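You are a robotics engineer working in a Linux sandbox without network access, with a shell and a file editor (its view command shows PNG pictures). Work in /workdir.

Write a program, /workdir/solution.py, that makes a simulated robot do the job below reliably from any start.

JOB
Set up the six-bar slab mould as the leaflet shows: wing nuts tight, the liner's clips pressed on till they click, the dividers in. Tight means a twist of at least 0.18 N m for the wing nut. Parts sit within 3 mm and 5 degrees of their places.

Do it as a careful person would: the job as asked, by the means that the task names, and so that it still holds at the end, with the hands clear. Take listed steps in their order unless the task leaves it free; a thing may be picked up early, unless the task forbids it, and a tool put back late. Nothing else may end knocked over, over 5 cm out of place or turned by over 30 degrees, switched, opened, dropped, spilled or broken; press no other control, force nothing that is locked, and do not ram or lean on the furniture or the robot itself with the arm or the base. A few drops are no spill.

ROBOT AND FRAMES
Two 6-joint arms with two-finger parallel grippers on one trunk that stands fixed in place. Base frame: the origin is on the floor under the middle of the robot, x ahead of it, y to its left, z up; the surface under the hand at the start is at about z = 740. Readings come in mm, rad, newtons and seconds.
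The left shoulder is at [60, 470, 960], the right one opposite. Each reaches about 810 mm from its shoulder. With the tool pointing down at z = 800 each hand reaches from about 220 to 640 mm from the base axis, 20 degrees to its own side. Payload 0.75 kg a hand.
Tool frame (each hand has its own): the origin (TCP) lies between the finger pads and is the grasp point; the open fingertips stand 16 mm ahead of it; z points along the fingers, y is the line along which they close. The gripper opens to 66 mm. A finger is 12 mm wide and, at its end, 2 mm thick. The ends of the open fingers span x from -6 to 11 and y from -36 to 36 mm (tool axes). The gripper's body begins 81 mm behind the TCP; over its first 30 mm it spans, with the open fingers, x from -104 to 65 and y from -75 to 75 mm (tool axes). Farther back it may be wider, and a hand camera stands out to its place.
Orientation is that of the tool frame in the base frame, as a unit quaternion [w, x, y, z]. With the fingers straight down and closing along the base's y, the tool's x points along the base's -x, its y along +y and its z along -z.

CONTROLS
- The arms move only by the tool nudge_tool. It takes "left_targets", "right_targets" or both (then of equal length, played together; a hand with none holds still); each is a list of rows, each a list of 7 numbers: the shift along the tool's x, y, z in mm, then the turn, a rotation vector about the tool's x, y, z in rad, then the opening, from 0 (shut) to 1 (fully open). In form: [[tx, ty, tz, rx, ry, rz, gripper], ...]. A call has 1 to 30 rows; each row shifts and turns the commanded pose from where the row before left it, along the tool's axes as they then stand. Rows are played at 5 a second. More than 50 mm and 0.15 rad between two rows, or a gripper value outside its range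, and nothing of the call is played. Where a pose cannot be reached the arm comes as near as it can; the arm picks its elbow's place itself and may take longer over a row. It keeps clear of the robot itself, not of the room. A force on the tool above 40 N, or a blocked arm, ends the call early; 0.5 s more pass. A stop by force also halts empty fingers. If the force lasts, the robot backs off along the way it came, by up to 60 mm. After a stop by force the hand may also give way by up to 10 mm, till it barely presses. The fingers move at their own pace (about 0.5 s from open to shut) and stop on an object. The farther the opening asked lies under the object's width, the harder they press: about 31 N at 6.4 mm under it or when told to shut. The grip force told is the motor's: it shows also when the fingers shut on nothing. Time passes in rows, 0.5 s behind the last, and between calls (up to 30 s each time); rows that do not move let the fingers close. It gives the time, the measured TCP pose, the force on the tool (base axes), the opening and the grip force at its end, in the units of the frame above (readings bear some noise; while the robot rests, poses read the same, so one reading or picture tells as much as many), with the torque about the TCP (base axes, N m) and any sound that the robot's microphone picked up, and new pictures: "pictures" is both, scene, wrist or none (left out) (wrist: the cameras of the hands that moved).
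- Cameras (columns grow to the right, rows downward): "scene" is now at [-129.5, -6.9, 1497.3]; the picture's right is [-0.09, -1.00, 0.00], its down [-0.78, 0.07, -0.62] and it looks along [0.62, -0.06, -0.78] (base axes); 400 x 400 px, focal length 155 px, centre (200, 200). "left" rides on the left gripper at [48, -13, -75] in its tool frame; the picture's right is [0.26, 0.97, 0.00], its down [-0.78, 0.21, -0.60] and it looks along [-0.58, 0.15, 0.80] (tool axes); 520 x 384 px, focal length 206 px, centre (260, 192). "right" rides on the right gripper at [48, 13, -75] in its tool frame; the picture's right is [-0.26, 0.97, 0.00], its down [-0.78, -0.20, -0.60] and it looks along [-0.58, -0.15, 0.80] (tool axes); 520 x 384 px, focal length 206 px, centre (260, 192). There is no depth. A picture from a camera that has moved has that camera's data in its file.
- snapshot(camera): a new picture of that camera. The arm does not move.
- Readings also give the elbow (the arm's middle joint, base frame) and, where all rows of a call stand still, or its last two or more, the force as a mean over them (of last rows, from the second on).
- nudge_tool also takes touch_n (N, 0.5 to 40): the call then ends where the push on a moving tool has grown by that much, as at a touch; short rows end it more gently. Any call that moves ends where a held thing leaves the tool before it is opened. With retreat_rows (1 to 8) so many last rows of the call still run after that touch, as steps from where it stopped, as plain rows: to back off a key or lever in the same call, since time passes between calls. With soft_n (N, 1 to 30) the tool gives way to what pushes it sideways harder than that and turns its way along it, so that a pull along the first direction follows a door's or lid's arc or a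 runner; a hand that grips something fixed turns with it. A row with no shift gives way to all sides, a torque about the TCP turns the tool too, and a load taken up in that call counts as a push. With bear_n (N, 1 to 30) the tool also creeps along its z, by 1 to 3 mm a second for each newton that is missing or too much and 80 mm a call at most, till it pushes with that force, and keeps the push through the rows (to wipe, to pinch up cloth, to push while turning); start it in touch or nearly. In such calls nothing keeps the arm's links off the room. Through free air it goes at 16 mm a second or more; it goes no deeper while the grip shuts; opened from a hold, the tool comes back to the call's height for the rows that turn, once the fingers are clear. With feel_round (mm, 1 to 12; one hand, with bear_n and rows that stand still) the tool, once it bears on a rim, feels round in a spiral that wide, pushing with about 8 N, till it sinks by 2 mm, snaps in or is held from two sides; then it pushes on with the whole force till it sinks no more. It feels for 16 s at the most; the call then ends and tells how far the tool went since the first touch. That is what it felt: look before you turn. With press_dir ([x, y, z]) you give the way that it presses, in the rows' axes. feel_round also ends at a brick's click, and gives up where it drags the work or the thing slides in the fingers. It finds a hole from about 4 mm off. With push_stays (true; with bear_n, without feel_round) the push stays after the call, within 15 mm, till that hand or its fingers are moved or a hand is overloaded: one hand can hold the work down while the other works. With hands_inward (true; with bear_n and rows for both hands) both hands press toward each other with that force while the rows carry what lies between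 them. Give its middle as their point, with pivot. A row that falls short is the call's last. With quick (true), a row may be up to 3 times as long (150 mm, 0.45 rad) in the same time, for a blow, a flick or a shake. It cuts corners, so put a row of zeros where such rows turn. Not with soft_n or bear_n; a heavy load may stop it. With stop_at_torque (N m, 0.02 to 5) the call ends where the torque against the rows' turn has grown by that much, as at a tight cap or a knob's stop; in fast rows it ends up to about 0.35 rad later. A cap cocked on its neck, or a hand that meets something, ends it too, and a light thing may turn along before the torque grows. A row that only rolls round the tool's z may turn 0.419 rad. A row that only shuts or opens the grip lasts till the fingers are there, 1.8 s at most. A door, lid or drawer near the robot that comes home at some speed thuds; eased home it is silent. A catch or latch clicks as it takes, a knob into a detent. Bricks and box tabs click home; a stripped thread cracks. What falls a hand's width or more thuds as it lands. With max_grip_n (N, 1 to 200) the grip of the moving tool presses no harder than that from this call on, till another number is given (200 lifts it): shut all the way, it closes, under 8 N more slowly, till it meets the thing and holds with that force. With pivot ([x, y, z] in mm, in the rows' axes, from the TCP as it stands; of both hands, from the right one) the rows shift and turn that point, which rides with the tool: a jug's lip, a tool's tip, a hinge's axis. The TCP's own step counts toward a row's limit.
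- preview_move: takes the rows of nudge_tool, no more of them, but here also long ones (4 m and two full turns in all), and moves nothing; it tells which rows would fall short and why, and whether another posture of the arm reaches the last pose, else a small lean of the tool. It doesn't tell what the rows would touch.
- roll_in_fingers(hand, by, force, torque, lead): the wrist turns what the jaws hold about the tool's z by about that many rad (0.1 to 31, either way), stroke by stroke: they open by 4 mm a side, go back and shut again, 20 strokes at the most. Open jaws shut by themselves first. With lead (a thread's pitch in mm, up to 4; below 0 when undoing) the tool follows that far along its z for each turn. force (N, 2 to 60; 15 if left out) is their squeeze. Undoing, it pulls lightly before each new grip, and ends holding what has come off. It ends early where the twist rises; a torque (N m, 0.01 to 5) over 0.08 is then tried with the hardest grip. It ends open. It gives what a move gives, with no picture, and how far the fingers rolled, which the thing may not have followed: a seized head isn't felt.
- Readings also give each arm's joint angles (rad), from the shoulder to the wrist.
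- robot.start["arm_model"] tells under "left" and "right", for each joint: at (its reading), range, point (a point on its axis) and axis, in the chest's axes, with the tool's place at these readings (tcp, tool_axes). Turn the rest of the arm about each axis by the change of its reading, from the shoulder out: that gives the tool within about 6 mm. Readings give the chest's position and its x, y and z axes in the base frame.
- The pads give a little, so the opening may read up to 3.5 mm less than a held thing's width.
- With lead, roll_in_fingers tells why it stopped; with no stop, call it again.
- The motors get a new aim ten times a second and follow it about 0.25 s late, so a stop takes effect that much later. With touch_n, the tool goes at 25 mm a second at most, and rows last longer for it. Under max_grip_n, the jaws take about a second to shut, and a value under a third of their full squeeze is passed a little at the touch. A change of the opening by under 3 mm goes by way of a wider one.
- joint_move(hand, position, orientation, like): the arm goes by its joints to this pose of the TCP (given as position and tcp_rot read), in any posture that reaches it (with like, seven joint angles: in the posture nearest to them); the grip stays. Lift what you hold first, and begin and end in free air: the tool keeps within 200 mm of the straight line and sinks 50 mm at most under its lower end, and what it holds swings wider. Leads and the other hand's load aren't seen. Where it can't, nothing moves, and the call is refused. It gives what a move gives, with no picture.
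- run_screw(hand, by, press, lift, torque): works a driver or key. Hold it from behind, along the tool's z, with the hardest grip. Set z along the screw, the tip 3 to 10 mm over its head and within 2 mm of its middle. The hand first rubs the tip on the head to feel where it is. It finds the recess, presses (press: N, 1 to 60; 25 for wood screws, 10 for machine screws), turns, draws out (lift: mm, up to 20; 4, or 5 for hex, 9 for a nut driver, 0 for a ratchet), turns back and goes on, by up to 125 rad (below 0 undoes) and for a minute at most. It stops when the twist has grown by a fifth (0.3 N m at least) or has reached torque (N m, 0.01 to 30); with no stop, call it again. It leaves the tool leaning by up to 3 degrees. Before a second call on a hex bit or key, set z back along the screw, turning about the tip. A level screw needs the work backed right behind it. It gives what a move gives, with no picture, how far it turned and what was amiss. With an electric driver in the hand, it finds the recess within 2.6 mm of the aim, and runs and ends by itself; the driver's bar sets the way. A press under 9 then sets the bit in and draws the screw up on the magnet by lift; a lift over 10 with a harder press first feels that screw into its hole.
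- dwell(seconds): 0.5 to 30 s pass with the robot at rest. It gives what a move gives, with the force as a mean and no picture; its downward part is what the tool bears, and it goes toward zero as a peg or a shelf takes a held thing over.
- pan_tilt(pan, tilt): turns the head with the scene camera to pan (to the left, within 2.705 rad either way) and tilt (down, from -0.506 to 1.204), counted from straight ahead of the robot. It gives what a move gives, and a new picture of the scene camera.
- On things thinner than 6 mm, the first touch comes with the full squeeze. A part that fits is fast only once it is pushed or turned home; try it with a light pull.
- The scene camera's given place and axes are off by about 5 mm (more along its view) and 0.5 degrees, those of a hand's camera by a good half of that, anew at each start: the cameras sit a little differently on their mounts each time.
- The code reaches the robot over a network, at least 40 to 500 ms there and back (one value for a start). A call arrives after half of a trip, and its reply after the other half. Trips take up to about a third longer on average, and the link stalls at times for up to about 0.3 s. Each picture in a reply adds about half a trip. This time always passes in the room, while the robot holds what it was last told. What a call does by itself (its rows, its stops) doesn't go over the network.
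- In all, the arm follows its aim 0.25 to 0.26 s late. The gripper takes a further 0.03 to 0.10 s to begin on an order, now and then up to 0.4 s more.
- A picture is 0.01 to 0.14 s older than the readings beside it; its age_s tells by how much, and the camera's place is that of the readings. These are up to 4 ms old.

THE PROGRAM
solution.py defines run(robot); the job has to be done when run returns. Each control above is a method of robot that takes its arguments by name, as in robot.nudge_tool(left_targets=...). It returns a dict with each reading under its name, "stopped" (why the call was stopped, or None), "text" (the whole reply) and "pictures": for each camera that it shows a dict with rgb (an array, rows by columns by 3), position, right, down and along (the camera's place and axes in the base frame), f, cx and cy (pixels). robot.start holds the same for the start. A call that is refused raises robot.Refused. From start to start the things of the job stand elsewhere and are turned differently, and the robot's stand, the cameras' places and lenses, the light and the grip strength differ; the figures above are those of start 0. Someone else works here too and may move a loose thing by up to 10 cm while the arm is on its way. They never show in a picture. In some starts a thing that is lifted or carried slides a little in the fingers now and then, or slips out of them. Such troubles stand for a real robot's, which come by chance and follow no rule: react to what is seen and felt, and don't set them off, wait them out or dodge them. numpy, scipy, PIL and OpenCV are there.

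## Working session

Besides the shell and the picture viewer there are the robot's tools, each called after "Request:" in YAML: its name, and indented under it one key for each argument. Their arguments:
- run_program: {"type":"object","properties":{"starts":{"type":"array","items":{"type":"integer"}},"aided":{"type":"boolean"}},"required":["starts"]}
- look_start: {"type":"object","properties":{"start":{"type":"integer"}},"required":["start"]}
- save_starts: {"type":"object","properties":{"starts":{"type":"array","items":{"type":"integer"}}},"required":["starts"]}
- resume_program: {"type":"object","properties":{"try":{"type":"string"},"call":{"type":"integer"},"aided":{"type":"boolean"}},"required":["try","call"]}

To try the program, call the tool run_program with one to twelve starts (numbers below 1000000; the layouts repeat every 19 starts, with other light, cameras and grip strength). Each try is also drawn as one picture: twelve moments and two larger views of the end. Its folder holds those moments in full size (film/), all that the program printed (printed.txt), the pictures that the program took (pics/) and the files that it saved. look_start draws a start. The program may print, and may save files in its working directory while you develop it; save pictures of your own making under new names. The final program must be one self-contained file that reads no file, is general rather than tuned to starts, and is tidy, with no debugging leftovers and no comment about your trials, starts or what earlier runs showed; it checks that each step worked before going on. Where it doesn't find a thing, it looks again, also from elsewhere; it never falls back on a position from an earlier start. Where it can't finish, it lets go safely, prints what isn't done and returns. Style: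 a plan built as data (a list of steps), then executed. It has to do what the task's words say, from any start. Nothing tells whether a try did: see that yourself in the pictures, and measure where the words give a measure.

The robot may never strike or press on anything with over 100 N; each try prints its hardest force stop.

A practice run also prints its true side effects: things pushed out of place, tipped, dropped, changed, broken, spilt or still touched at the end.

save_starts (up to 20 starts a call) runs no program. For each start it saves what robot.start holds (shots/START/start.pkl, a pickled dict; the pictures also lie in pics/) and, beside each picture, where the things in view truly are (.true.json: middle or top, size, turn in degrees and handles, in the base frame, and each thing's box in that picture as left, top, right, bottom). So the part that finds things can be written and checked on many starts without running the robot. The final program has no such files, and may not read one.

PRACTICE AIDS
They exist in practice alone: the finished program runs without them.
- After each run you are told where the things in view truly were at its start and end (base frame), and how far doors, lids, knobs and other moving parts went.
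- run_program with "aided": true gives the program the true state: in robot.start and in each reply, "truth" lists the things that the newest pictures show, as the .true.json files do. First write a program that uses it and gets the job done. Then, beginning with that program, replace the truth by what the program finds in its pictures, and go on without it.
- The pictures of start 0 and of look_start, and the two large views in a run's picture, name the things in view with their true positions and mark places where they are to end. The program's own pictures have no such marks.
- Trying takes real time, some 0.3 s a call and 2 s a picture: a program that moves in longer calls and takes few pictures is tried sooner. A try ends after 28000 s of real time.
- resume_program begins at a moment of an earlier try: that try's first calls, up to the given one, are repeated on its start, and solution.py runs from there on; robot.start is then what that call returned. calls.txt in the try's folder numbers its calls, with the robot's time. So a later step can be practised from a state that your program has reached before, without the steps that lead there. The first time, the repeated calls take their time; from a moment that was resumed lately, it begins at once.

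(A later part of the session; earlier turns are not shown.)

```bash
cd /workdir; cat src/a_*.py src/b_*.py
```

```text
"""Set up the six-bar slab mould with two soft arms and their hand cameras.

All poses are 4x4 matrices in the frame of the green board: origin in the middle of its top, x away from the
robot, y to the left, z up, in mm. One Kalman filter holds the poses of the parts and the errors of both arms,
and every hand picture corrects it by the edges of the parts' models. PLAN, at the end, lists the work.
"""
from contextlib import suppress
from dataclasses import dataclass
from functools import lru_cache
from itertools import product

import cv2
import numpy as np
from scipy import ndimage
from scipy.spatial import ConvexHull, cKDTree
from scipy.spatial.transform import Rotation


class Trouble(Exception):
    """A step did not work out."""


# ---------------------------------------------------------------- poses

X, Y, Z = np.eye(3)
DEGREE = np.pi / 180


def frame(rotation=None, origin=(0, 0, 0)):
    pose = np.eye(4)
    if rotation is not None:
        pose[:3, :3] = rotation
    pose[:3, 3] = origin
    return pose


def shift(x=0.0, y=0.0, z=0.0):
    return frame(None, (x, y, z))


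def turn(axis, angle):
    """Rotation about axis 0, 1 or 2; an array of angles gives an array of poses."""
    angle = np.asarray(angle, float)
    pose = np.broadcast_to(np.eye(4), angle.shape + (4, 4)).copy()
    i, j = (axis + 1) % 3, (axis + 2) % 3
    pose[..., i, i] = pose[..., j, j] = np.cos(angle)
    pose[..., j, i] = np.sin(angle)
    pose[..., i, j] = -np.sin(angle)
    return pose


def inverse(pose):
    return np.linalg.inv(pose)


def apply(pose, points):
    return np.asarray(points, float) @ np.swapaxes(pose[..., :3, :3], -1, -2) + (
        pose[:3, 3] if pose.ndim == 2 else pose[..., None, :3, 3])


def from_vector(step):
    return frame(Rotation.from_rotvec(step[3:]).as_matrix(), step[:3])


def to_vector(pose):
    return np.r_[pose[:3, 3], Rotation.from_matrix(pose[:3, :3]).as_rotvec()]


def adjoint(pose):
    """Carries a small motion (shift, turn) from the axes of a pose to the outer ones."""
    rotation, result = pose[:3, :3], np.zeros((6, 6))
    result[:3, :3] = result[3:, 3:] = rotation
    result[:3, 3:] = np.cross(pose[:3, 3], rotation.T).T
    return result


def norm(vectors):
    return np.linalg.norm(vectors, axis=-1)


def unit(vectors):
    return vectors / (norm(vectors)[..., None] + 1e-12)


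def heading(pose):
    return np.arctan2(pose[1, 0], pose[0, 0])


def spread(shift_mm, turn_degrees):
    """Covariance of a pose from standard deviations, each one number or three."""
    return np.diag(np.r_[np.ones(3) * shift_mm, np.ones(3) * turn_degrees * DEGREE] ** 2)


def settled(pose, floor):
    """The upright pose nearest to this one, standing at the floor's height."""
    return shift(pose[0, 3], pose[1, 3], floor) @ turn(2, heading(pose))


# ---------------------------------------------------------------- models of the things

# Tones of each material (see `tones`) on a face that looks up and on an upright one, and how much its hue varies.
COLOURS = {
    'room': ((4.3, 0.1, -0.2), (4.3, 0.1, -0.2), 0.6), 'table': ((4.9, 0, 0), (4.0, 0, -0.1), 0.12),
    'green': ((4.95, -0.23, -0.23), (3.9, 0.1, -0.5), 0.15), 'base': ((5.5, 0.08, -0.4), (3.9, 0.7, -1.2), 0.3),
    'wood': ((5.15, 0.5, -0.7), (4.35, 0.7, -1.2), 0.33), 'batten': ((5.3, 0.4, -0.65), (4.0, 0.45, -0.85), 0.3),
    'white': ((5.5, 0.05, -0.07), (5.05, 0.07, -0.16), 0.15), 'blue': ((5.2, -0.85, 0.6), (4.2, -0.5, 0.5), 0.35),
    'steel': ((5.1, 0.05, -0.1), (4.5, 0.1, -0.2), 0.5), 'hole': ((3.7, 0.7, -1.0), (3.7, 0.7, -1.0), 0.8),
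    'black': ((4.4, 0.05, -0.05), (3.7, -0.08, -0.2), 0.22)}
MATERIALS = list(COLOURS)
MAX_FACES = 14


class Solid:
    """A convex piece of one material."""

    def __init__(self, points, material):
        self.points, self.material = np.array(points, float), MATERIALS.index(material)
        self.hull = ConvexHull(self.points)
        _, first = np.unique(np.round(self.hull.equations, 4), axis=0, return_index=True)
        planes = self.hull.equations[first]
        self.planes = np.resize(planes, (MAX_FACES, 4))
        on_plane = (np.abs(self.points @ planes[:, :3].T + planes[:, 3]) < 1e-3).astype(int)
        self.edges = self.points[np.argwhere(np.triu(on_plane @ on_plane.T >= 2, 1))]
        self.corners = np.array(list(product(*zip(self.points.min(0), self.points.max(0)))))

    def skin(self, step):
        """Points all over the surface, about `step` apart."""
        found = []
        for a, b, c in self.points[self.hull.simplices]:
            count = int(2 * max(norm(b - a), norm(c - a), norm(c - b)) / step) + 1
            i, j = np.triu_indices(count + 1)
            found.append(a + np.outer(i, b - a) / count + np.outer(count - j, c - a) / count)
        found = np.vstack(found)
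        _, first = np.unique(np.floor(found / step), axis=0, return_index=True)
        return np.vstack([self.points, found[first]])


def block(xs, ys, zs, material):
    return Solid(list(product(xs, ys, zs)), material)


def taper(low, high, material):
    """The solid between two rectangles, each given as (xs, ys, z)."""
    return Solid([(x, y, z) for xs, ys, z in (low, high) for x in xs for y in ys], material)


def rod(x, y, radius, zs, material):
    angles = np.arange(12) * np.pi / 6
    return Solid([(x + radius * np.cos(a), y + radius * np.sin(a), z) for a in angles for z in zs], material)


class Shape:
    """Solids that move as one, with points along their edges."""

    def __init__(self, solids, step=1.0):
        self.solids = solids
        self.planes = np.array([solid.planes for solid in solids])
        self.corners = np.array([solid.corners for solid in solids])
        self.materials = np.array([solid.material for solid in solids])
        self.points = np.vstack([solid.points for solid in solids])
        self.low, self.high = self.points.min(0), self.points.max(0)
        self.centre, self.radius = (self.low + self.high) / 2, norm(self.high - self.low) / 2
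        dots, steps = [], []
        for start, end in np.vstack([solid.edges for solid in solids]):
            count = int(round(norm(end - start) / step))
            dots += [start + np.outer(np.arange(count) + 0.5, end - start) / max(count, 1)]
            steps += [np.tile((end - start) / max(count, 1), (count, 1))]
        self.dots, self.steps = np.vstack(dots), np.vstack(steps)

    @lru_cache(maxsize=None)
    def skin(self, step):
        return np.vstack([solid.skin(step) for solid in self.solids])


BOTH = (1, -1)
TABLE = -9.4
BASE_X, BASE_TOP, WALL_TOP, STUD_TOP = 40.0, 14.0, 76.0, 84.0
STUD_X, STUD_Y, GROOVE_Y, LINER_FLOOR = 74.0, 128.0, 101.5, 4.0


def board_shape():
    """The table, the board, the battens round the base and the rack of the dividers."""
    solids = [block((-150, 150), (-425, 425), (TABLE, -0.6), 'green'),
              block((-204, 612), (-600, 600), (TABLE - 30, TABLE), 'table')]
    for s in BOTH:
        solids += [block((BASE_X + s * 96, BASE_X + s * 106), (-87, 87), (0, 7), 'batten'),
                   block((BASE_X - 57.5, BASE_X + 57.5), (s * 146, s * 156), (0, 7), 'batten')]
        solids += [block(xs, (-308 + s * 40, -292 + s * 40), (0, 20), 'batten')
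                   for xs in ((-140, -127), (-123, -82), (-78, -37), (-33, -20))]
    return Shape(solids, 2.0)


def base_shape(x0=0.0):
    studs = [rod(x0 + x * STUD_X, y * STUD_Y, 2.8, (BASE_TOP, STUD_TOP), 'steel') for x, y in product(BOTH, BOTH)]
    return Shape([block((x0 - 95, x0 + 95), (-145, 145), (2, BASE_TOP), 'base')] + studs)


def long_wall_shape():
    """Its grooves are on the +y side."""
    solids = [block((-145, 145), (-9, 3), (0, 62), 'wood'),
              block((7 - GROOVE_Y, GROOVE_Y - 7), (3, 9), (0, 62), 'wood')]
    for s in BOTH:
        solids += [block((s * (GROOVE_Y + 7), s * 145), (3, 9), (0, 62), 'wood'),
                   rod(s * STUD_Y, 0, 3.6, (-0.05, 62.05), 'hole')]
    return Shape(solids)


def liner_shape():
    solids = [block((-94, 94), (-64, 64), (0, LINER_FLOOR), 'white')]
    for s in BOTH:
        solids += [block((-94, 94), (s * 60, s * 64), (0, 62), 'white'),
                   block((s * 90, s * 94), (-64, 64), (0, 62), 'white')]
        solids += [block((s * 85, s * 90), (k * 2.1, k * 4.1), (LINER_FLOOR, 44), 'white') for k in BOTH]
    return Shape(solids)


def divider_shape(half_length, slots, back):
    """A plate whose slots, at the given places along it, leave only the heights `back`."""
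    ends = [-half_length] + [x + s * 2.6 for x in slots for s in (-1, 1)] + [half_length]
    solids = [block(ends[i:i + 2], (-1.5, 1.5), (0, 56), 'blue') for i in range(0, len(ends), 2)]
    return Shape(solids + [block((-half_length, half_length), (-1.5, 1.5), back, 'blue')])


def clip_shape():
    solids = [block((-15.5, 15.5), (-13.4, 13.4), (18, 29), 'black')]
    for s in BOTH:
        leg = ((-16, 16), (s * 12.5, s * 13.9), 6)
        solids += [taper(leg, leg[:2] + (18,), 'black'), taper(((-16, 16), (s * 13.9, s * 15.3), 0), leg, 'black')]
    return Shape(solids)


def nut_shape():
    outline = ((6, 2), (12, 4.2), (17.5, 12.5), (14.6, 17.5), (11.6, 18), (9.1, 17.8), (6, 9))
    wings = [Solid([(s * x, y, z) for x, z in outline for y in (-1.3, 1.3)], 'steel') for s in BOTH]
    return Shape([rod(0, 0, 6.3, (0, 9), 'steel'), rod(0, 0, 3.1, (8, 9.05), 'hole')] + wings)


@lru_cache(maxsize=None)
def hand_shape(opening, side):
    """Fingers, gripper body, camera and wrist in the tool's axes; the camera is turned to one side."""
    solids = []
    for s in BOTH:
        tip, knuckle, root, foot = (
            (xs, (s * (opening / 2 + inner), s * (opening / 2 + outer)), z) for xs, inner, outer, z in (
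                ((-5, 6), 0, 2.5, 16), ((-17, 19.5), 3, 23, -38), ((-24, 28), 5, 26, -58), ((-24, 24), 0, 26, -81)))
        solids += [taper(tip, knuckle, 'black'), taper(knuckle, root, 'black'), taper(root, foot, 'black')]
    camera = apply(turn(2, -0.26 * side), list(product((28, 63), (-20, 20), (-111, -72))))
    solids += [block((-30, 30), (-75, 75), (-111, -81), 'black'), Solid(camera, 'black'),
               block((-104, -30), (-24, 24), (-122, -81), 'black'), block((-36, 36), (-36, 36), (-235, -111), 'black')]
    return Shape(solids, 50.0)


HALF_TURN = turn(2, np.pi)


@dataclass(frozen=True, eq=False)
class Kind:
    name: str
    shape: Shape
    mass: float = 0.0
    twins: tuple = (np.eye(4), HALF_TURN)  # the poses in which it looks the same


def upended(height):
    return shift(z=height) @ turn(1, np.pi)


BOARD = Kind('board', board_shape())
BASE = Kind('base', base_shape())
EMPTY_NEST = Kind('board with the base', Shape(BOARD.shape.solids + base_shape(BASE_X).solids))
LONG_WALL = Kind('long wall', long_wall_shape(), 0.19, (np.eye(4), upended(62)))
END_WALL = Kind('end wall', Shape([block((-70.5, 70.5), (-6, 6), (0, 62), 'wood')]), 0.06,
                (np.eye(4), HALF_TURN, upended(62), upended(62) @ HALF_TURN))
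NUT = Kind('wing nut', nut_shape(), 0.01)
LINER = Kind('liner', liner_shape(), 0.2)
CLIP = Kind('clip', clip_shape(), 0.01)
LONG_DIVIDER = Kind('long divider', divider_shape(89, (-30, 30), (0, 27)), 0.03)
SHORT_DIVIDER = Kind('short divider', divider_shape(59, (0,), (29, 56)), 0.02)
```

```bash
cd /workdir; cat src/c_*.py src/d_*.py
```

```text
# ---------------------------------------------------------------- pictures and edges

RANDOM = np.random.default_rng(0)
TOP_TONES, SIDE_TONES, HUE_SPREAD = (np.array(column, np.float32) for column in zip(*COLOURS.values()))
ROOM, STEEL, GREEN = (MATERIALS.index(name) for name in ('room', 'steel', 'green'))


def tones(rgb):
    """Brightness, redness and blueness, on a scale that a change of light only shifts."""
    red, green, blue = np.moveaxis(np.log(np.asarray(rgb, np.float32) + 12), -1, 0)
    return np.stack([(red + green + blue) / 3, 2.5 * (red - green), 2.5 * (blue - green)], -1)


def lookup(image, pixels, outside=None):
    border = dict(borderMode=cv2.BORDER_REPLICATE) if outside is None else dict(borderValue=outside)
    return cv2.remap(image, np.ascontiguousarray(pixels, np.float32), None, cv2.INTER_LINEAR, **border)


class View:
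    """A picture with the pose of its camera; `hidden` marks the pixels that show the robot."""

    def __init__(self, picture, camera):
        self.camera, self.focal = camera, picture['f']
        self.middle = np.array([picture['cx'], picture['cy']]) - 0.5
        self.rgb = cv2.GaussianBlur(picture['rgb'].astype(np.float32), (0, 0), 0.6)
        self.light = cv2.GaussianBlur((picture['rgb'].astype(np.float32) / 255) ** 2.2, (0, 0), 0.6)
        self.tones = tones(self.rgb)
        self.size = np.array(self.rgb.shape[1::-1])
        self.hidden = np.zeros(self.rgb.shape[:2], np.float32)

    def pixels(self, local):
        return local[..., :2] / np.maximum(local[..., 2:], 1.0) * self.focal + self.middle

    def project(self, points):
        return self.pixels(apply(inverse(self.camera), points))

    def green_tint(self, things):
        """The camera's colour cast, from how the green board shows."""
        pixels = np.argwhere(self.hidden[::8, ::8] == 0) * 8
        material = cast(self.camera, things, (pixels[:, ::-1] - self.middle) / self.focal)[2]
        hues = (self.tones[tuple(pixels[material == GREEN].T)] - TOP_TONES[GREEN]) * (0, 1, 1)
        hues = hues[norm(hues) < 0.35]
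        return np.median(hues, 0) if len(hues) else np.zeros(3)

    def hide(self, clouds):
        """Hides what is dark or grey within the outlines of these convex clouds of points."""
        outline = np.zeros(self.hidden.shape, np.uint8)
        for cloud in clouds:
            local = apply(inverse(self.camera), cloud)
            ahead, behind = local[local[:, 2] >= 4], local[local[:, 2] < 4]
            if len(ahead):
                share = (ahead[:, None, 2:] - 4) / (ahead[:, None, 2:] - behind[:, 2:])
                cut = (ahead[:, None] + share * (behind - ahead[:, None])).reshape(-1, 3)
                cv2.fillConvexPoly(outline, cv2.convexHull(self.pixels(np.vstack([ahead, cut])).astype(np.int32)), 1)
        level = self.rgb.max(2)
        dark = (level < 75) & (cv2.dilate(outline, np.ones((11, 11))) > 0)
        sheen = (level < 130) & (self.rgb.min(2) > 0.88 * level) & (outline > 0)
        hidden = cv2.morphologyEx((dark | sheen).astype(np.uint8), cv2.MORPH_CLOSE, np.ones((5, 5)))
        self.hidden = cv2.dilate(hidden, np.ones((5, 5))).astype(np.float32)


def cast(camera, things, slopes):
    """Follows rays (x/z, y/z in the camera) into things, given as (shape, pose).

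    Returns for each ray the depth, the thing's number, its material and the normal of the face that it hits."""
    planes, corners = [], []
    for shape, pose in things:
        local = inverse(pose) @ camera
        planes.append(shape.planes @ local)
        corners.append(apply(inverse(local), shape.corners))
    planes, corners = np.vstack(planes), np.vstack(corners)
    owner = np.concatenate([np.full(len(shape.solids), i) for i, (shape, _) in enumerate(things)])
    materials = np.concatenate([shape.materials for shape, _ in things])
    flat = corners[..., :2] / np.maximum(corners[..., 2:], 1e-3)
    low, high = flat.min(1), flat.max(1)
    near = np.flatnonzero((corners[..., 2].max(1) > 0) & (low < slopes.max(0)).all(1) & (high > slopes.min(0)).all(1))
    ray, solid = np.nonzero(((slopes[:, None] > low[near]) & (slopes[:, None] < high[near])).all(2))
    solid = near[solid]
    faces = planes[solid]
    rate = faces[..., 0] * slopes[ray, :1] + faces[..., 1] * slopes[ray, 1:] + faces[..., 2]
    reach = -faces[..., 3] / np.where(np.abs(rate) < 1e-12, 1e-12, rate)
    entry = np.where(rate < 0, reach, -np.inf)
    face, entry = entry.argmax(1), entry.max(1)
    hits = np.flatnonzero((entry > 1) & (entry < np.where(rate >= 0, reach, np.inf).min(1)))
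    hits = hits[np.argsort(-entry[hits])]
    depth, thing = np.full(len(slopes), 1e6), np.full(len(slopes), -1)
    material, normal = np.zeros(len(slopes), int), np.zeros((len(slopes), 3))
    depth[ray[hits]], thing[ray[hits]] = entry[hits], owner[solid[hits]]
    material[ray[hits]], normal[ray[hits]] = materials[solid[hits]], faces[hits, face[hits], :3] @ camera[:3, :3].T
    return depth, thing, material, normal


class Edges:
    """Points on the visible edges of one shape in one view, and what should show on either side of them."""

    def __init__(self, view, shape, pose, others):
        self.view = view
        local = inverse(view.camera) @ pose
        points = apply(local, shape.dots)
        pixels = view.pixels(points)
        keep = np.flatnonzero((points[:, 2] > 15) & (pixels > 2).all(1) & (pixels < view.size - 3).all(1))
        along = 10 * (view.pixels(points[keep] + 0.1 * shape.steps[keep] @ local[:3, :3].T) - pixels[keep])
        gap = np.clip(norm(along).sum() / 900, 2.0, 6.0)
        spaced = np.diff(np.floor(np.cumsum(norm(along)) / gap + 0.5), prepend=0) > 0
        keep, across = keep[spaced], unit(along[spaced])[:, ::-1] * (-1, 1)
        self.count = 0
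        if len(keep) < 6:
            return
        sides = np.vstack([pixels[keep] + offset * across for offset in (0.05, -0.05, 1.6, -1.6)])
        depth, thing, material, normal = (
            found.reshape(4, len(keep), *found.shape[1:])
            for found in cast(view.camera, [(shape, pose)] + others, (sides - view.middle) / view.focal))
        own = points[keep, 2]
        slack = 0.4 + 0.004 * own
        visible = (depth[:2].min(0) > own - slack) & ((thing[:2] == 0) & (np.abs(depth[:2] - own) < 4 * slack)).any(0)
        visible &= ((material[0] != material[1]) | ((normal[0] * normal[1]).sum(1) < 0.8)
                    | (np.abs(depth[0] - depth[1]) > 4 * slack))
        keep, material, up = keep[visible], material[:, visible], np.clip(normal[:, visible, 2:], 0, 1)
        self.count, self.pixels, self.across = len(keep), pixels[keep], across[visible]
        expected = TOP_TONES[material] * up + SIDE_TONES[material] * (1 - up)
        self.expected, self.hue_spread = expected[2:], HUE_SPREAD[material[2:]]
        self.any_colour = np.isin(material[2:], (ROOM, STEEL)).any(0)
        points = points[keep]
        pull = self.across * view.focal / points[:, 2:]
        pull = np.c_[pull, -(pull * points[:, :2]).sum(1) / points[:, 2]] @ local[:3, :3]
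        self.jacobian = np.c_[pull, np.cross(shape.dots[keep], pull)]

    def search(self, reach):
        """Looks across each edge, in half pixels: how well a step in colour fits there, and its exact offset."""
        offsets = np.arange(-reach - 3, reach + 3.01, 0.5)
        line = self.pixels[:, None] + self.across[:, None] * offsets[:, None]
        along = self.across[:, None, ::-1] * (1.2, -1.2)
        tone, light = (sum(lookup(image, line + k * along) for k in (-1, 0, 1)) / 3
                     for image in (self.view.tones, self.view.light))
        step, sharpness = tone[:, 9:-3] - tone[:, 3:-9], norm(light[:, 7:-5] - light[:, 5:-7])
        contrast = self.expected[0] - self.expected[1]
        agreement = (unit(step) * unit(contrast)[:, None]).sum(2)
        agreement[self.any_colour | (norm(contrast) < 0.25)] = 0.8
        score = np.clip((agreement - 0.2) / 0.5, 0, 1) * norm(step) ** 2 / (norm(step) ** 2 + 0.12 ** 2)
        for side, expected, width in zip((tone[:, 10:-2], tone[:, 2:-10]), self.expected, self.hue_spread):
            width = width + 0.12 * norm(contrast[:, 1:])
            score *= 0.15 + 0.85 * np.exp(-0.125 * (norm(side[..., 1:] - expected[:, None, 1:]) / width[:, None]) ** 4)
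        before, here, after = sharpness[:, :-2], sharpness[:, 1:-1], sharpness[:, 2:]
        peak = np.pad((here > before) & (here >= after), ((0, 0), (1, 1)))
        fine = np.pad(0.25 * (before - after) / np.minimum(before - 2 * here + after, -1e-9), ((0, 0), (1, 1)))
        hidden = lookup(self.view.hidden, line[:, 6:-6]) > 0.1
        return score * peak * ~hidden, offsets[6:-6] + np.clip(fine, -0.25, 0.25), hidden


@dataclass
class Fit:
    """A shape laid on pictures: its pose, what they tell about it, and the share of its edges that was found."""
    pose: np.ndarray
    information: np.ndarray
    count: int
    share: float


def rough_step(score, hidden, jacobian, prior, mean, doubt):
    """Draws poses and breeds the best ones: finds the right edges where many lie within `doubt` pixels."""
    middle, weight = score.shape[1] // 2, inverse(prior)
    seen = jacobian.T @ jacobian / len(jacobian)
    rows = np.arange(len(score))[::len(score) // 250 + 1]
    steps, brood, width = np.zeros((1, 6)), 700, doubt
    for sigma in np.geomspace(max(doubt / 3, 0.9), 0.8, 4):
        scatter = np.linalg.cholesky(inverse(weight * doubt / width / 1.5 + seen / (2 * width) ** 2))
        steps = np.vstack([steps, np.repeat(steps, brood, 0) + RANDOM.standard_normal((len(steps) * brood, 6)) @ scatter.T])
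        near = ndimage.gaussian_filter1d(score[rows], 2 * sigma, axis=1, mode='constant') * 5 * sigma
        table = np.log(0.25 + np.where(hidden[rows], 0.3, np.minimum(near, 1)))
        table[:, [0, -1]] = np.log(0.3)
        columns = np.clip(np.rint(2 * steps @ jacobian[rows].T) + middle, 0, 2 * middle).astype(int)
        merit = 0.3 * table[np.arange(len(rows)), columns].sum(1) - 0.5 * ((steps - mean) @ weight * (steps - mean)).sum(1)
        steps, brood, width = steps[np.argsort(-merit)[:20]], 25, 0.15 * sigma
    return steps[0]


def fit_shape(views, shape, believed, prior, others, start=None):
    """Moves a shape, within the prior covariance of its believed pose, until its edges lie on those of the views."""
    pose, weight, fit, doubt = believed if start is None else start, inverse(prior), None, None
    for _ in range(4):
        edges = [found for found in (Edges(view, shape, pose, others) for view in views) if found.count]
        if sum(found.count for found in edges) < 8:
            return None
        jacobian = np.vstack([found.jacobian for found in edges])
        doubt = doubt or np.sqrt(np.percentile((jacobian @ prior * jacobian).sum(1), 80))
        reach = int(np.clip(3.5 * doubt + 1, 3, 36))
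        score, offset, hidden = map(np.vstack, zip(*(found.search(reach) for found in edges)))
        mean = to_vector(inverse(pose) @ believed)
        step = rough_step(score, hidden, jacobian, prior, mean, doubt) if doubt > 1 else np.zeros(6)
        for sigma in (1.3, 1.0, 0.8, 0.6, 0.6):
            miss = offset - (jacobian @ step)[:, None]
            near = score * np.exp(-0.5 * (miss / sigma) ** 2)
            found = near.sum(1)
            trust = found / (found + 0.15) / (3 * sigma ** 2)
            information = jacobian.T @ (jacobian * trust[:, None])
            pull = jacobian.T @ (trust * (near * miss).sum(1) / (found + 1e-9))
            step = step + np.linalg.solve(information + weight, pull + weight @ (mean - step))
        moved = jacobian @ step
        shown = ~hidden[np.arange(len(moved)), np.clip(np.rint(2 * moved) + 2 * reach, 0, 4 * reach).astype(int)]
        pose = pose @ from_vector(step)
        fit = Fit(pose, information, int(shown.sum()), float(np.minimum(found[shown] * 2, 1).sum() / max(shown.sum(), 1)))
        doubt = min(0.35 * np.abs(moved).max(), 0.6 * doubt)
        if np.abs(moved).max() < 2.5:
            break
    return fit


def best_fit(views, shape, believed, prior, others, tries):
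    """The best of several fits that begin at different poses."""
    starts = [None] + [believed @ from_vector(step) for step in RANDOM.multivariate_normal(np.zeros(6), prior, tries - 1)]
    fits = [fit_shape(views, shape, believed, prior, others, start) for start in starts]
    return max(filter(None, fits), key=lambda fit: fit.share * fit.count / (fit.count + 15), default=None)


# ---------------------------------------------------------------- one arm

FULL_OPENING = 66.0
UPPER_ARM, FOREARM, HAND_LENGTH = np.hypot(60, 300), 300.0, 200.0
JOINT_RANGE = np.array([[-1.2, 2.2], [-1.7, 1.21], [0.1, 2.9], [-2.9, 2.9], [-1.75, 2.0], [-2.98, 2.98]])
SAG = np.array([0, 2.65, 2.0, 19, 7, 0]) * 1e-3  # rad for each N m of weight
FRICTION = np.array([6, 4.5, 3, 1, 1, 3]) * 1e-3  # rad that a joint trails its command
FRICTION_BY_LOAD = np.array([0, 1, 1, 0, 0, 0]) * 1e-3
LEVER = np.array([500, 500, 400, 120, 200, 80])  # roughly how far the hand moves for one rad of each joint
FOREARM_SKIN = rod(0, 0, 42, (0, FOREARM), 'black').skin(20)


def read_pose(reply, name):
    return frame(Rotation.from_quat(np.roll(reply[name + '_tcp_rot'], -1)).as_matrix(), reply[name + '_position'])


def read_camera(picture):
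    axes = np.column_stack([picture[axis] for axis in ('right', 'down', 'along')])
    return frame(Rotation.from_matrix(axes).as_matrix(), picture['position'])


class Arm:
    """Kinematics of an arm, with what has been learnt about its errors."""

    def __init__(self, name, side, reply, board):
        self.name, self.side = name, side
        self.shoulder = shift(60, 470 * side, 960)
        self.base = inverse(board) @ self.shoulder
        self.offsets, self.wobble = np.zeros(6), np.zeros(6)
        self.held, self.hold, self.grip = None, 0.0, FULL_OPENING
        self.sightings, self.tints = 0, []
        self.read(reply)
        self.mount = inverse(self.shoulder @ self.links(self.joints)[6]) @ read_camera(reply['pictures'][name])
        self.aim = None  # the joint angles of the commanded pose, while they are known

    def links(self, joints):
        """Frames of the six joints and of the tool, from the shoulder."""
        pose, frames = np.eye(4), []
        for i, link in enumerate((0, 0, (60, 0, 300), (0, 0, FOREARM), 0, 0)):
            angle = joints[..., i]
            pose = pose @ frame(None, link) @ (turn(1, angle) if i in (1, 2, 4) else turn(2, -self.side * angle))
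            frames.append(pose)
        return frames + [pose @ shift(z=HAND_LENGTH)]

    def axes(self, frames):
        """A point on each joint's axis, and its direction."""
        return (np.array([pose[:3, 3] for pose in frames[:6]]),
                np.array([pose[:3, 1] if i in (1, 2, 4) else -self.side * pose[:3, 2] for i, pose in enumerate(frames[:6])]))

    def read(self, reply):
        """Takes the joint angles from a reply, refined by its finer reading of the tool's place."""
        joints = np.delete(reply[self.name + '_joint angles'], 2)
        frames = self.links(joints)
        origins, axes = self.axes(frames)
        jacobian = np.cross(axes, frames[6][:3, 3] - origins).T
        miss = reply[self.name + '_position'] - apply(self.shoulder, frames[6][:3, 3])
        self.joints = joints + jacobian.T @ np.linalg.solve(jacobian @ jacobian.T + 300 ** 2 * np.eye(3), miss)
        self.opening = reply[self.name + '_grip_width']
        self.torque = np.array(reply[self.name + '_ft_torque'])

    def tool(self, joints=None):
        joints = self.joints if joints is None else joints
        return self.base @ self.links(joints + self.offsets)[6] @ from_vector(self.wobble)

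    def camera(self):
        return self.tool() @ self.mount

    def solve(self, poses, near=None):
        """Joint angles for tool poses, and how awkward they are: infinitely so out of reach."""
        poses = inverse(self.base) @ poses @ inverse(from_vector(self.wobble))
        wrist = poses[..., :3, 3] - HAND_LENGTH * poses[..., :3, 2]
        distance, bend = norm(wrist), np.arctan2(60, 300)
        yaw = np.arctan2(wrist[..., 1], wrist[..., 0])
        shoulder = np.arctan2(norm(wrist[..., :2]), wrist[..., 2]) - bend - np.arccos(
            np.clip((UPPER_ARM ** 2 + distance ** 2 - FOREARM ** 2) / (2 * UPPER_ARM * distance), -1, 1))
        elbow = bend + np.arccos(np.clip((distance ** 2 - UPPER_ARM ** 2 - FOREARM ** 2) / (2 * UPPER_ARM * FOREARM), -1, 1))
        rest = inverse(turn(2, yaw) @ turn(1, shoulder + elbow)) @ poses
        choices = np.stack([np.stack([
            -self.side * yaw, shoulder, elbow, -self.side * np.arctan2(s * rest[..., 1, 2], s * rest[..., 0, 2]),
            s * np.arccos(np.clip(rest[..., 2, 2], -1, 1)),
            -self.side * np.arctan2(s * rest[..., 2, 1], -s * rest[..., 2, 0])], -1) for s in BOTH]) - self.offsets
        room = np.minimum(choices - JOINT_RANGE[:, 0], JOINT_RANGE[:, 1] - choices).min(-1)
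        cost = (np.maximum(distance - 570, 0) / 20) ** 2 + 3 * np.exp(-(choices[..., 4] / 0.25) ** 2)
        cost = cost + 0.15 * choices[..., 3] ** 2 + np.exp(-np.maximum(room, 0) / 0.1)
        cost = np.where((room > 0) & (distance < 603), cost, np.inf)
        flipped = np.argmin(cost if near is None else norm(choices - near), axis=0) == 1
        return np.where(flipped[..., None], choices[1], choices[0]), np.where(flipped, cost[1], cost[0])

    def weight(self, joints):
        """Torque of gravity about each joint, in N m."""
        frames = self.links(joints)
        masses = [(1, 0.8, (42, 0, 210)), (2, 0.75, (0, 0, 195)), (6, 0.9, (-8, 0, -110))]
        if self.held:
            masses.append((6, self.held.kind.mass, apply(self.held.place, self.held.kind.shape.centre)))
        origins, axes = self.axes(frames)
        return sum((np.cross(apply(frames[link], centre) - origins, -9.81e-3 * mass * Z) * axes).sum(1)
                   * (np.arange(6) <= link) for link, mass, centre in masses)

    def command(self, joints, before):
        """The command that brings the soft joints from `before` to `joints`."""
        weight = self.weight(joints)
        way = np.clip((joints - before) * LEVER / 0.3, -1, 1)
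        return joints - SAG * weight + way * (FRICTION + FRICTION_BY_LOAD * np.abs(weight))

    def shape(self, opening=None):
        return hand_shape(round(self.opening if opening is None else opening), self.side)

    def cloud(self, joints, step=12, opening=None):
        """Points on the hand, on what it holds and on the forearm."""
        points = self.shape(opening).skin(step)
        if self.held:
            points = np.vstack([points, apply(self.held.place, self.held.kind.shape.skin(step))])
        frames = self.links(joints + self.offsets)
        return np.concatenate([apply(self.base @ frames[6], points), apply(self.base @ frames[2], FOREARM_SKIN)], -2)
```

```bash
cd /workdir; cat src/e_*.py src/f_*.py src/g_*.py
```

```text
# ---------------------------------------------------------------- what is known about the scene

ARM_STATES, MAX_PARTS = 24, 18
WOBBLE = spread(0.4, 0.14)  # the part of an arm's error that changes with its posture


class Part:
    """A thing on the table or in a hand; `place` is its pose on the board or in the holder's tool."""

    def __init__(self, kind, place, slot):
        self.kind, self.place, self.slot = kind, place, slot
        self.holder, self.goal, self.lost, self.misses, self.sightings = None, None, False, 0, 0

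    @property
    def pose(self):
        return self.holder.tool() @ self.place if self.holder else self.place

    @property
    def middle(self):
        return apply(self.pose, self.kind.shape.centre)


class World:
    """The Kalman filter. For each arm it has six states each for the joints' offsets, the shoulder's pose,
    the camera's mount and the wobble; for each part it has six."""

    def __init__(self, reply, board):
        self.arms = [Arm('left', 1, reply, board), Arm('right', -1, reply, board)]
        self.board, self.parts = Part(BOARD, np.eye(4), None), []
        self.surveyed = False
        self.covariance = np.eye(2 * ARM_STATES + 6 * MAX_PARTS)
        common = np.zeros((len(self.covariance), 6))
        for i, arm in enumerate(self.arms):
            arm.slot = i * ARM_STATES
            for k, block_ in enumerate((np.diag((np.array([1, 1, 1, 1.3, 1.3, 4]) * DEGREE) ** 2), spread(2.5, 0.3),
                                        spread((2, 2, 4), 0.35), WOBBLE)):
                self.forget(arm.slot + 6 * k, block_)
            common[arm.slot + 6:arm.slot + 12] = adjoint(inverse(arm.base))
        self.covariance += common @ spread((14, 10, 2), (0.1, 0.1, 0.9)) @ common.T

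    def forget(self, slot, covariance):
        states = slice(slot, slot + 6)
        self.covariance[states] = self.covariance[:, states] = 0
        self.covariance[states, states] = covariance

    def add(self, kind, pose, covariance):
        taken = {part.slot for part in self.parts}
        slot = next(slot for slot in range(2 * ARM_STATES, len(self.covariance), 6) if slot not in taken)
        self.parts.append(Part(kind, pose, slot))
        self.forget(slot, covariance)
        return self.parts[-1]

    def put(self, part, pose, covariance, holder=None):
        """Sets a part's pose anew, on the table or in a hand."""
        if part.holder:
            part.holder.held = None
        part.holder, part.place, part.misses = holder, inverse(holder.tool()) @ pose if holder else pose, 0
        if holder:
            holder.held, holder.hold = part, holder.opening
        self.forget(part.slot, covariance)

    def lose(self, part):
        """Marks a part as one that has to be looked for, near where it was last."""
        self.put(part, settled(part.pose, 0.0), spread((8, 8, 3), (2, 2, 6)))
        part.lost, part.goal = True, None

    def loosen(self, part, covariance):
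        self.covariance[part.slot:part.slot + 6, part.slot:part.slot + 6] += covariance

    def other(self, arm):
        return self.arms[arm is self.arms[0]]

    def things(self, without=()):
        return [(part.kind.shape, part.pose) for part in [self.board] + self.parts if part not in without]

    def read(self, reply):
        for arm in self.arms:
            before = arm.joints
            arm.read(reply)
            kept = np.exp(-norm((arm.joints - before) * LEVER) / 150)
            states = slice(arm.slot + 18, arm.slot + 24)
            arm.wobble = arm.wobble * kept
            self.covariance[states] *= kept
            self.covariance[:, states] *= kept
            self.covariance[states, states] += (1 - kept ** 2) * WOBBLE

    def tool_motion(self, arm):
        """How the states move the tool, in the board's axes."""
        result = np.zeros((6, len(self.covariance)))
        origins, axes = arm.axes([arm.base @ link for link in arm.links(arm.joints + arm.offsets)])
        result[:, arm.slot:arm.slot + 6] = np.c_[np.cross(origins, axes), axes].T
        result[:, arm.slot + 6:arm.slot + 12] = adjoint(arm.base)
        result[:, arm.slot + 18:arm.slot + 24] = adjoint(arm.tool())
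        return result

    def part_motion(self, part):
        result = self.tool_motion(part.holder) if part.holder else np.zeros((6, len(self.covariance)))
        if part.slot:
            result[:, part.slot:part.slot + 6] = adjoint(part.pose)
        return result

    def seen_motion(self, part, arm):
        """How the states move a part against an arm's camera, in the part's axes."""
        camera = self.tool_motion(arm)
        camera[:, arm.slot + 12:arm.slot + 18] = adjoint(arm.camera())
        return adjoint(inverse(part.pose)) @ (self.part_motion(part) - camera)

    def doubt(self, part):
        """How far, in mm, the rim of a part may lie from where it is believed to be."""
        if not part.slot:
            return 0.0
        variances = np.diag(self.covariance)[part.slot:part.slot + 6]
        return np.sqrt(variances[:3].sum() + variances[3:].sum() * part.kind.shape.radius ** 2 / 2)

    def correct(self, link, information, pull):
        """Kalman update by a measurement of `link @ states`, given in information form."""
        cross = self.covariance @ link.T
        gain = cross @ inverse(np.eye(len(link)) + information @ link @ cross)
        change = gain @ pull
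        self.covariance -= gain @ information @ cross.T
        self.covariance = (self.covariance + self.covariance.T) / 2
        for arm in self.arms:
            offsets, base, mount, wobble = change[arm.slot:arm.slot + ARM_STATES].reshape(4, 6)
            arm.offsets, arm.wobble = arm.offsets + offsets, arm.wobble + wobble
            arm.base, arm.mount = arm.base @ from_vector(base), arm.mount @ from_vector(mount)
        for part in self.parts:
            part.place = part.place @ from_vector(change[part.slot:part.slot + 6])

    def view(self, arm, picture):
        view = View(picture, arm.camera())
        other = self.other(arm)
        view.hide([apply(arm.tool(), solid.points) for solid in arm.shape().solids[:6]]
                  + [apply(other.tool(), solid.points) for solid in other.shape().solids]
                  + [other.cloud(other.joints)[-len(FOREARM_SKIN)::3]])
        if len(arm.tints) < 5:
            arm.tints.append(view.green_tint(self.things()))
        view.tones -= np.median(arm.tints, 0)
        return view

    def measure(self, arm, view, part, others, tries=1):
        """Fits one part to a view and learns from it."""
        shape, pose = part.kind.shape, part.pose
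        link = self.seen_motion(part, arm)
        floor = spread(0.15, 0.15 / shape.radius / DEGREE)
        prior = link @ self.covariance @ link.T + floor
        fit = best_fit([view], shape, pose, prior, others, tries)
        if fit is None or fit.count < 12:
            return None
        if fit.share < 0.5:
            part.misses += fit.count > 25
            return fit
        part.misses, part.sightings, arm.sightings = 0, part.sightings + 1, arm.sightings + 1
        damping = inverse(np.eye(6) + fit.information @ floor)
        pull = (fit.information + inverse(prior)) @ to_vector(inverse(pose) @ fit.pose)
        self.correct(link, damping @ fit.information, damping @ pull)
        view.camera = arm.camera()
        return fit

    def absorb(self, arm, picture):
        """Learns from a hand's picture, from the best known part to the least known one."""
        view = self.view(arm, picture)
        if not arm.sightings:
            self.measure(arm, view, Part(EMPTY_NEST, np.eye(4), None), [], tries=6)
        for part in sorted([self.board] + self.parts, key=self.doubt):
            if not part.lost:
                self.measure(arm, view, part, self.things([part]))
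        return view


class Terrain:
    """Height map of all that stands on the table, the leaflet and the robot's deck, grown by three margins."""
    CELL, CORNER, CELLS = 2.0, np.array([-500.0, -760.0]), (560, 760)
    MARGINS = ((1, 0.0), (2, 3.0), (5, 10.0))  # cells sideways, mm upward

    def __init__(self, world, without=()):
        heights = np.full(self.CELLS, TABLE, np.float32)
        solids = [apply(part.pose, solid.points) for part in [world.board] + world.parts
                  if not part.holder and part not in without for solid in part.kind.shape.solids]
        for points in sorted(solids, key=lambda points: points[:, 2].max()):
            cells = np.rint((points[:, 1::-1] - self.CORNER[::-1]) / self.CELL * 8).astype(np.int32)
            cv2.fillConvexPoly(heights, cv2.convexHull(cells), float(points[:, 2].max()), shift=3)
        x, y = (self.CORNER[i] + self.CELL * np.arange(self.CELLS[i]) for i in (0, 1))
        leaflet = np.clip((x[:, None] - 180) * 2.2 - 3 * np.maximum(np.abs(y - 10) - 235, 0), TABLE, 270)
        deck = np.where(x[:, None] < world.arms[0].base[0, 3] + 130, 95, TABLE if world.surveyed else 100)
        heights = np.maximum(heights, np.maximum(leaflet, deck).astype(np.float32))
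        self.maps = np.array([cv2.dilate(heights, cv2.getStructuringElement(cv2.MORPH_ELLIPSE, (2 * cells + 1,) * 2)) + up
                              for cells, up in self.MARGINS])

    def clearance(self, points, margin):
        """Height of the lowest point over the terrain; `margin` may differ from point to point."""
        cells = np.clip(np.rint((points[..., :2] - self.CORNER) / self.CELL), 0, np.array(self.CELLS) - 1).astype(int)
        return (points[..., 2] - self.maps[margin, cells[..., 0], cells[..., 1]]).min(-1)

    def hand_clearance(self, arm, tools, opening):
        """The same for a hand at work: its fingertips may come closer than its body."""
        points = arm.shape(opening).skin(5)
        return self.clearance(apply(tools, points), (points[:, 2] < -15).astype(int))


# ---------------------------------------------------------------- moving the arms and looking

SIGHT = turn(1, -0.3)  # the direction in the tool's axes in which a hand's camera sees past the fingers
REST = np.array([0.1, -0.35, 1.75, 0, 1.35, 0])


def grid(*values):
    return [axis.ravel() for axis in np.meshgrid(*values, indexing='ij')]


def effort(change):
    """The size of a change of joint angles, as mm of travel."""
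    return np.maximum(norm(change * LEVER), 250 * norm(change[..., 3:]))


def along(stops, top_speed, least_speed):
    """Joint angles along a polyline, in steps that grow to top_speed and shrink again toward its end."""
    marks = np.r_[0, np.cumsum(effort(np.diff(stops, axis=0)) + 1e-6)]
    places = [0.0]
    while places[-1] < marks[-1]:
        places.append(places[-1] + np.clip(min(30 + places[-1], 0.55 * (marks[-1] - places[-1])), least_speed, top_speed))
    places = np.array(places[1:]) * marks[-1] / places[-1]
    return np.column_stack([np.interp(places, marks, joint) for joint in np.transpose(stops)])


class Mover:
    """Moves the arms clear of things and of each other, and keeps the world up to date."""

    def __init__(self, robot, world):
        self.robot, self.world = robot, world

    def sync(self, arm, joints):
        """Goes to joint angles by an absolute move, after which the commanded pose is known."""
        aim = arm.command(joints, arm.joints)
        pose = arm.shoulder @ arm.links(aim)[6]
        try:
            self.world.read(self.robot.joint_move(
                hand=arm.name, position=pose[:3, 3].tolist(), like=np.insert(aim, 2, 0).tolist(),
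                orientation=np.roll(Rotation.from_matrix(pose[:3, :3]).as_quat(), 1).tolist()))
        except self.robot.Refused as refusal:
            note('refused', str(refusal), arm.joints, joints, self.world.other(arm).joints)
            raise Trouble('the %s arm refuses a move: %s' % (arm.name, refusal))
        arm.aim = aim

    def rows(self, arm, aim, grip):
        """Rows of nudge_tool that take the commanded pose to new joint angles."""
        count = 1
        while True:
            poses = arm.links(np.linspace(arm.aim, aim, count + 1))[6]
            steps = np.array([to_vector(step) for step in inverse(poses[:-1]) @ poses[1:]])
            if norm(steps[:, :3]).max() < 145 and norm(steps[:, 3:]).max() < 0.44:
                arm.aim = aim
                return [step.tolist() + [grip / FULL_OPENING] for step in steps]
            count += 1

    def play(self, arm, path, grip=None, look=False, rest=0, **options):
        """Runs through joint angles, a row for each; `grip` is the opening, one for all or one for each."""
        if arm.aim is None:
            self.sync(arm, arm.joints)
        rows, before = [], arm.joints
        for joints, opening in zip(path, np.broadcast_to(arm.grip if grip is None else grip, len(path))):
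            arm.grip = float(np.clip(opening, 0, FULL_OPENING))
            rows += self.rows(arm, arm.aim if joints is None else arm.command(joints, before), arm.grip)
            before = before if joints is None else joints
        rows += [[0.0] * 6 + [arm.grip / FULL_OPENING]] * max(rest, int(look))
        if (norm(np.array(rows)[:, :6].reshape(-1, 2, 3)) > (49, 0.148)).any():
            options['quick'] = True
        for first in range(0, len(rows), 30):
            pictures = dict(pictures='wrist') if look and first + 30 >= len(rows) else {}
            reply = self.robot.nudge_tool(**{arm.name + '_targets': rows[first:first + 30]}, **pictures, **options)
            self.world.read(reply)
            if reply['stopped']:
                arm.aim = None
            if arm.held and (arm.opening < 0.5 * arm.hold or 'left the tool' in (reply['stopped'] or '')):
                part = arm.held
                self.world.lose(part)
                raise Trouble('the %s slipped out of the fingers' % part.kind.name)
            if reply['stopped']:
                raise Trouble('the %s arm was stopped: %s' % (arm.name, reply['stopped']))
        return self.world.absorb(arm, reply['pictures'][arm.name]) if look else reply

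    def look(self, arm):
        return self.world.absorb(arm, self.robot.snapshot(camera=arm.name)['pictures'][arm.name])

    def straight(self, arm, poses, step=20.0, joints=None):
        """Joint angles along straight lines through tool poses, from where the arm is or from `joints`."""
        joints = arm.joints if joints is None else joints
        start, path = arm.tool(joints), []
        for pose in poses:
            change = to_vector(inverse(start) @ pose)
            count = int(max(norm(change[:3]) / step, norm(change[3:]) / 0.12)) + 1
            for k in range(1, count + 1):
                joints, _ = arm.solve(start @ from_vector(change * k / count), joints)
                path.append(np.clip(joints, JOINT_RANGE[:, 0] - 0.05, JOINT_RANGE[:, 1] + 0.05))
            start = pose
        return path

    def apart(self, cloud, tree, margin):
        """Whether each cloud of points stays a margin away from the points of a tree."""
        return np.isinf(tree.query(cloud, distance_upper_bound=margin)[0]).all(-1)

    def route(self, arm, goal, avoid_other=True):
        """The stops of a free path to joint angles: direct, or with the arm raised from the shoulder on the way."""
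        terrain, other = Terrain(self.world), self.world.other(arm)
        tree = cKDTree(other.cloud(other.joints))
        up = -np.eye(6)[1]
        lifts = sorted(product((0, 0.1, 0.22, 0.4, 0.6), repeat=2), key=sum)
        for (margin, gap), (first, last) in product(((2, 40), (1, 18)), lifts):
            stops = [arm.joints] + [arm.joints + first * up] * (first > 0) + [goal + last * up] * (last > 0) + [goal]
            clouds = arm.cloud(along(stops, 14, 14), 8)
            ends = np.minimum(np.arange(len(clouds)), np.arange(len(clouds))[::-1]) < 2
            if (terrain.clearance(clouds, np.where(ends, 0, margin)[:, None]) > 0).all() and (
                    not avoid_other or self.apart(clouds[~ends, ::3], tree, gap).all()
                    and self.apart(clouds[ends, ::3], tree, 10).all()):
                return stops
        return None

    def follow(self, arm, stops, grip=None, look=False):
        """Goes along a route. Rows cannot steer through a straight wrist, so that stretch goes by the joints."""
        path = along(stops, 50 if arm.held else 80, 18)
        straight = np.flatnonzero(np.abs(path[:, 4]) < 0.25)
        if len(straight) or abs(arm.joints[4]) < 0.25:
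            first, last = (straight[0], straight[-1]) if len(straight) else (0, -1)
            if first > 1:
                self.play(arm, path[:first])
            last = min(last + 1, len(path) - 1)
            for index in range(last, first - 1, -4)[::-1]:
                self.sync(arm, path[index])
            path = path[min(last + 1, len(path) - 1):]
        view = self.play(arm, path, grip, look)
        if np.abs(arm.joints - stops[-1]).max() > 0.1:
            arm.aim = None
            raise Trouble('the %s arm did not get where it was sent' % arm.name)
        return view

    def park(self, arm):
        stops = self.route(arm, REST)
        if stops is None:
            raise Trouble('the %s arm finds no way back' % arm.name)
        self.follow(arm, stops)

    def travel(self, arm, goal, **options):
        """Goes to joint angles by a free route; the other arm makes way if it must."""
        stops = self.route(arm, goal)
        if stops is None and self.route(arm, goal, avoid_other=False):
            self.park(self.world.other(arm))
            stops = self.route(arm, goal)
        if stops is None:
            raise Trouble('the %s arm finds no free way' % arm.name)
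        return self.follow(arm, stops, **options)

    def viewpoints(self, arm, target, distances):
        """Postures in which the camera faces a point, with their cost and the direction from the point to it."""
        azimuth, slant, roll, distance = grid(np.arange(0, 360, 30) * DEGREE, np.array([8, 25, 40, 55, 68]) * DEGREE,
                                              np.arange(0, 360, 30) * DEGREE, distances)
        rays = frame(None, target) @ turn(2, azimuth) @ turn(1, np.pi + slant) @ turn(2, roll)
        rays[:, :3, 3] -= rays[:, :3, 2] * distance[:, None]
        joints, cost = arm.solve(rays @ inverse(frame(SIGHT[:3, :3], arm.mount[:3, 3])))
        cost = cost + norm((joints - arm.joints) * LEVER) / 300 + 1.5 * (joints[:, 4] < 0.25)
        within = np.isfinite(cost)
        return joints[within], cost[within], -rays[within, :3, 2]

    def survey(self, arm, spots, distances=(230, 280)):
        """Pictures of spots on the table from above, each in a new posture of the wrist."""
        views, postures = [], []
        for spot in spots:
            joints, cost, directions = self.viewpoints(arm, (*spot, 0), distances)
            cost += 10 * (1 - directions[:, 2])
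            for posture in postures:
                cost += 1.5 * np.exp(-norm(joints[:, 3:] - posture[3:]) ** 2)
            postures.append(self.first_free(arm, joints, cost))
            views.append(self.travel(arm, postures[-1], grip=FULL_OPENING, look=True))
        return views

    def first_free(self, arm, joints, cost):
        terrain = Terrain(self.world)
        for index in np.argsort(cost)[:300]:
            if terrain.clearance(arm.cloud(joints[index], 8, FULL_OPENING), 2) > 8:
                return joints[index]
        raise Trouble('the %s hand finds no place to look from' % arm.name)


# ---------------------------------------------------------------- finding things

def map_of(view, image, xs, ys, z):
    """An image laid on the plane at height z; NaN where the plane is out of view or behind the robot."""
    pixels = view.project(np.stack(np.broadcast_arrays(xs[:, None], ys, z), -1))
    return np.where(lookup(view.hidden, pixels, 1.0) > 0.01, np.nan, lookup(image, pixels))


def find_board(picture):
    """The rough pose of the green board, with the pale base on it, from the scene camera."""
    view = View(picture, read_camera(picture))
    view.hidden[view.rgb.max(2) < 45] = 1
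    green = np.clip(-view.tones[..., 1] - view.tones[..., 2], -0.3, 1.0)
    pale = np.clip(view.tones[..., 0] - 4.9, 0, 0.4) / 0.4 * (view.tones[..., 2] < -0.15)
    xs, ys = np.arange(100.0, 900, 4), np.arange(-760.0, 760, 4)
    green, pale = (map_of(view, image.astype(np.float32), xs, ys, 749 + z) for image, z in ((green, 0), (pale, BASE_TOP)))
    x, y = np.meshgrid(np.arange(-200.0, 201, 4), np.arange(-480.0, 481, 4), indexing='ij')
    best = (-np.inf,)
    for yaw in np.arange(-8, 9) * DEGREE:
        u, v = x * np.cos(yaw) + y * np.sin(yaw), y * np.cos(yaw) - x * np.sin(yaw)
        score = 0
        for image, inside in ((green, np.minimum(150 - np.abs(u), 425 - np.abs(v))),
                              (pale, np.minimum(95 - np.abs(u - BASE_X), 145 - np.abs(v)))):
            rim = (np.clip(inside / 4, -1, 1) * (np.abs(inside) < 35)).astype(np.float32)
            level = np.nanmean(np.nanpercentile(image, (30, 97)))
            score = score + cv2.matchTemplate(np.nan_to_num(image - level).astype(np.float32), rim, cv2.TM_CCORR)
        i, j = np.unravel_index(score.argmax(), score.shape)
        best = max(best, (score[i, j], xs[i] + 200, ys[j] + 480, yaw))
    return shift(best[1], best[2], 749) @ turn(2, best[3])
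```

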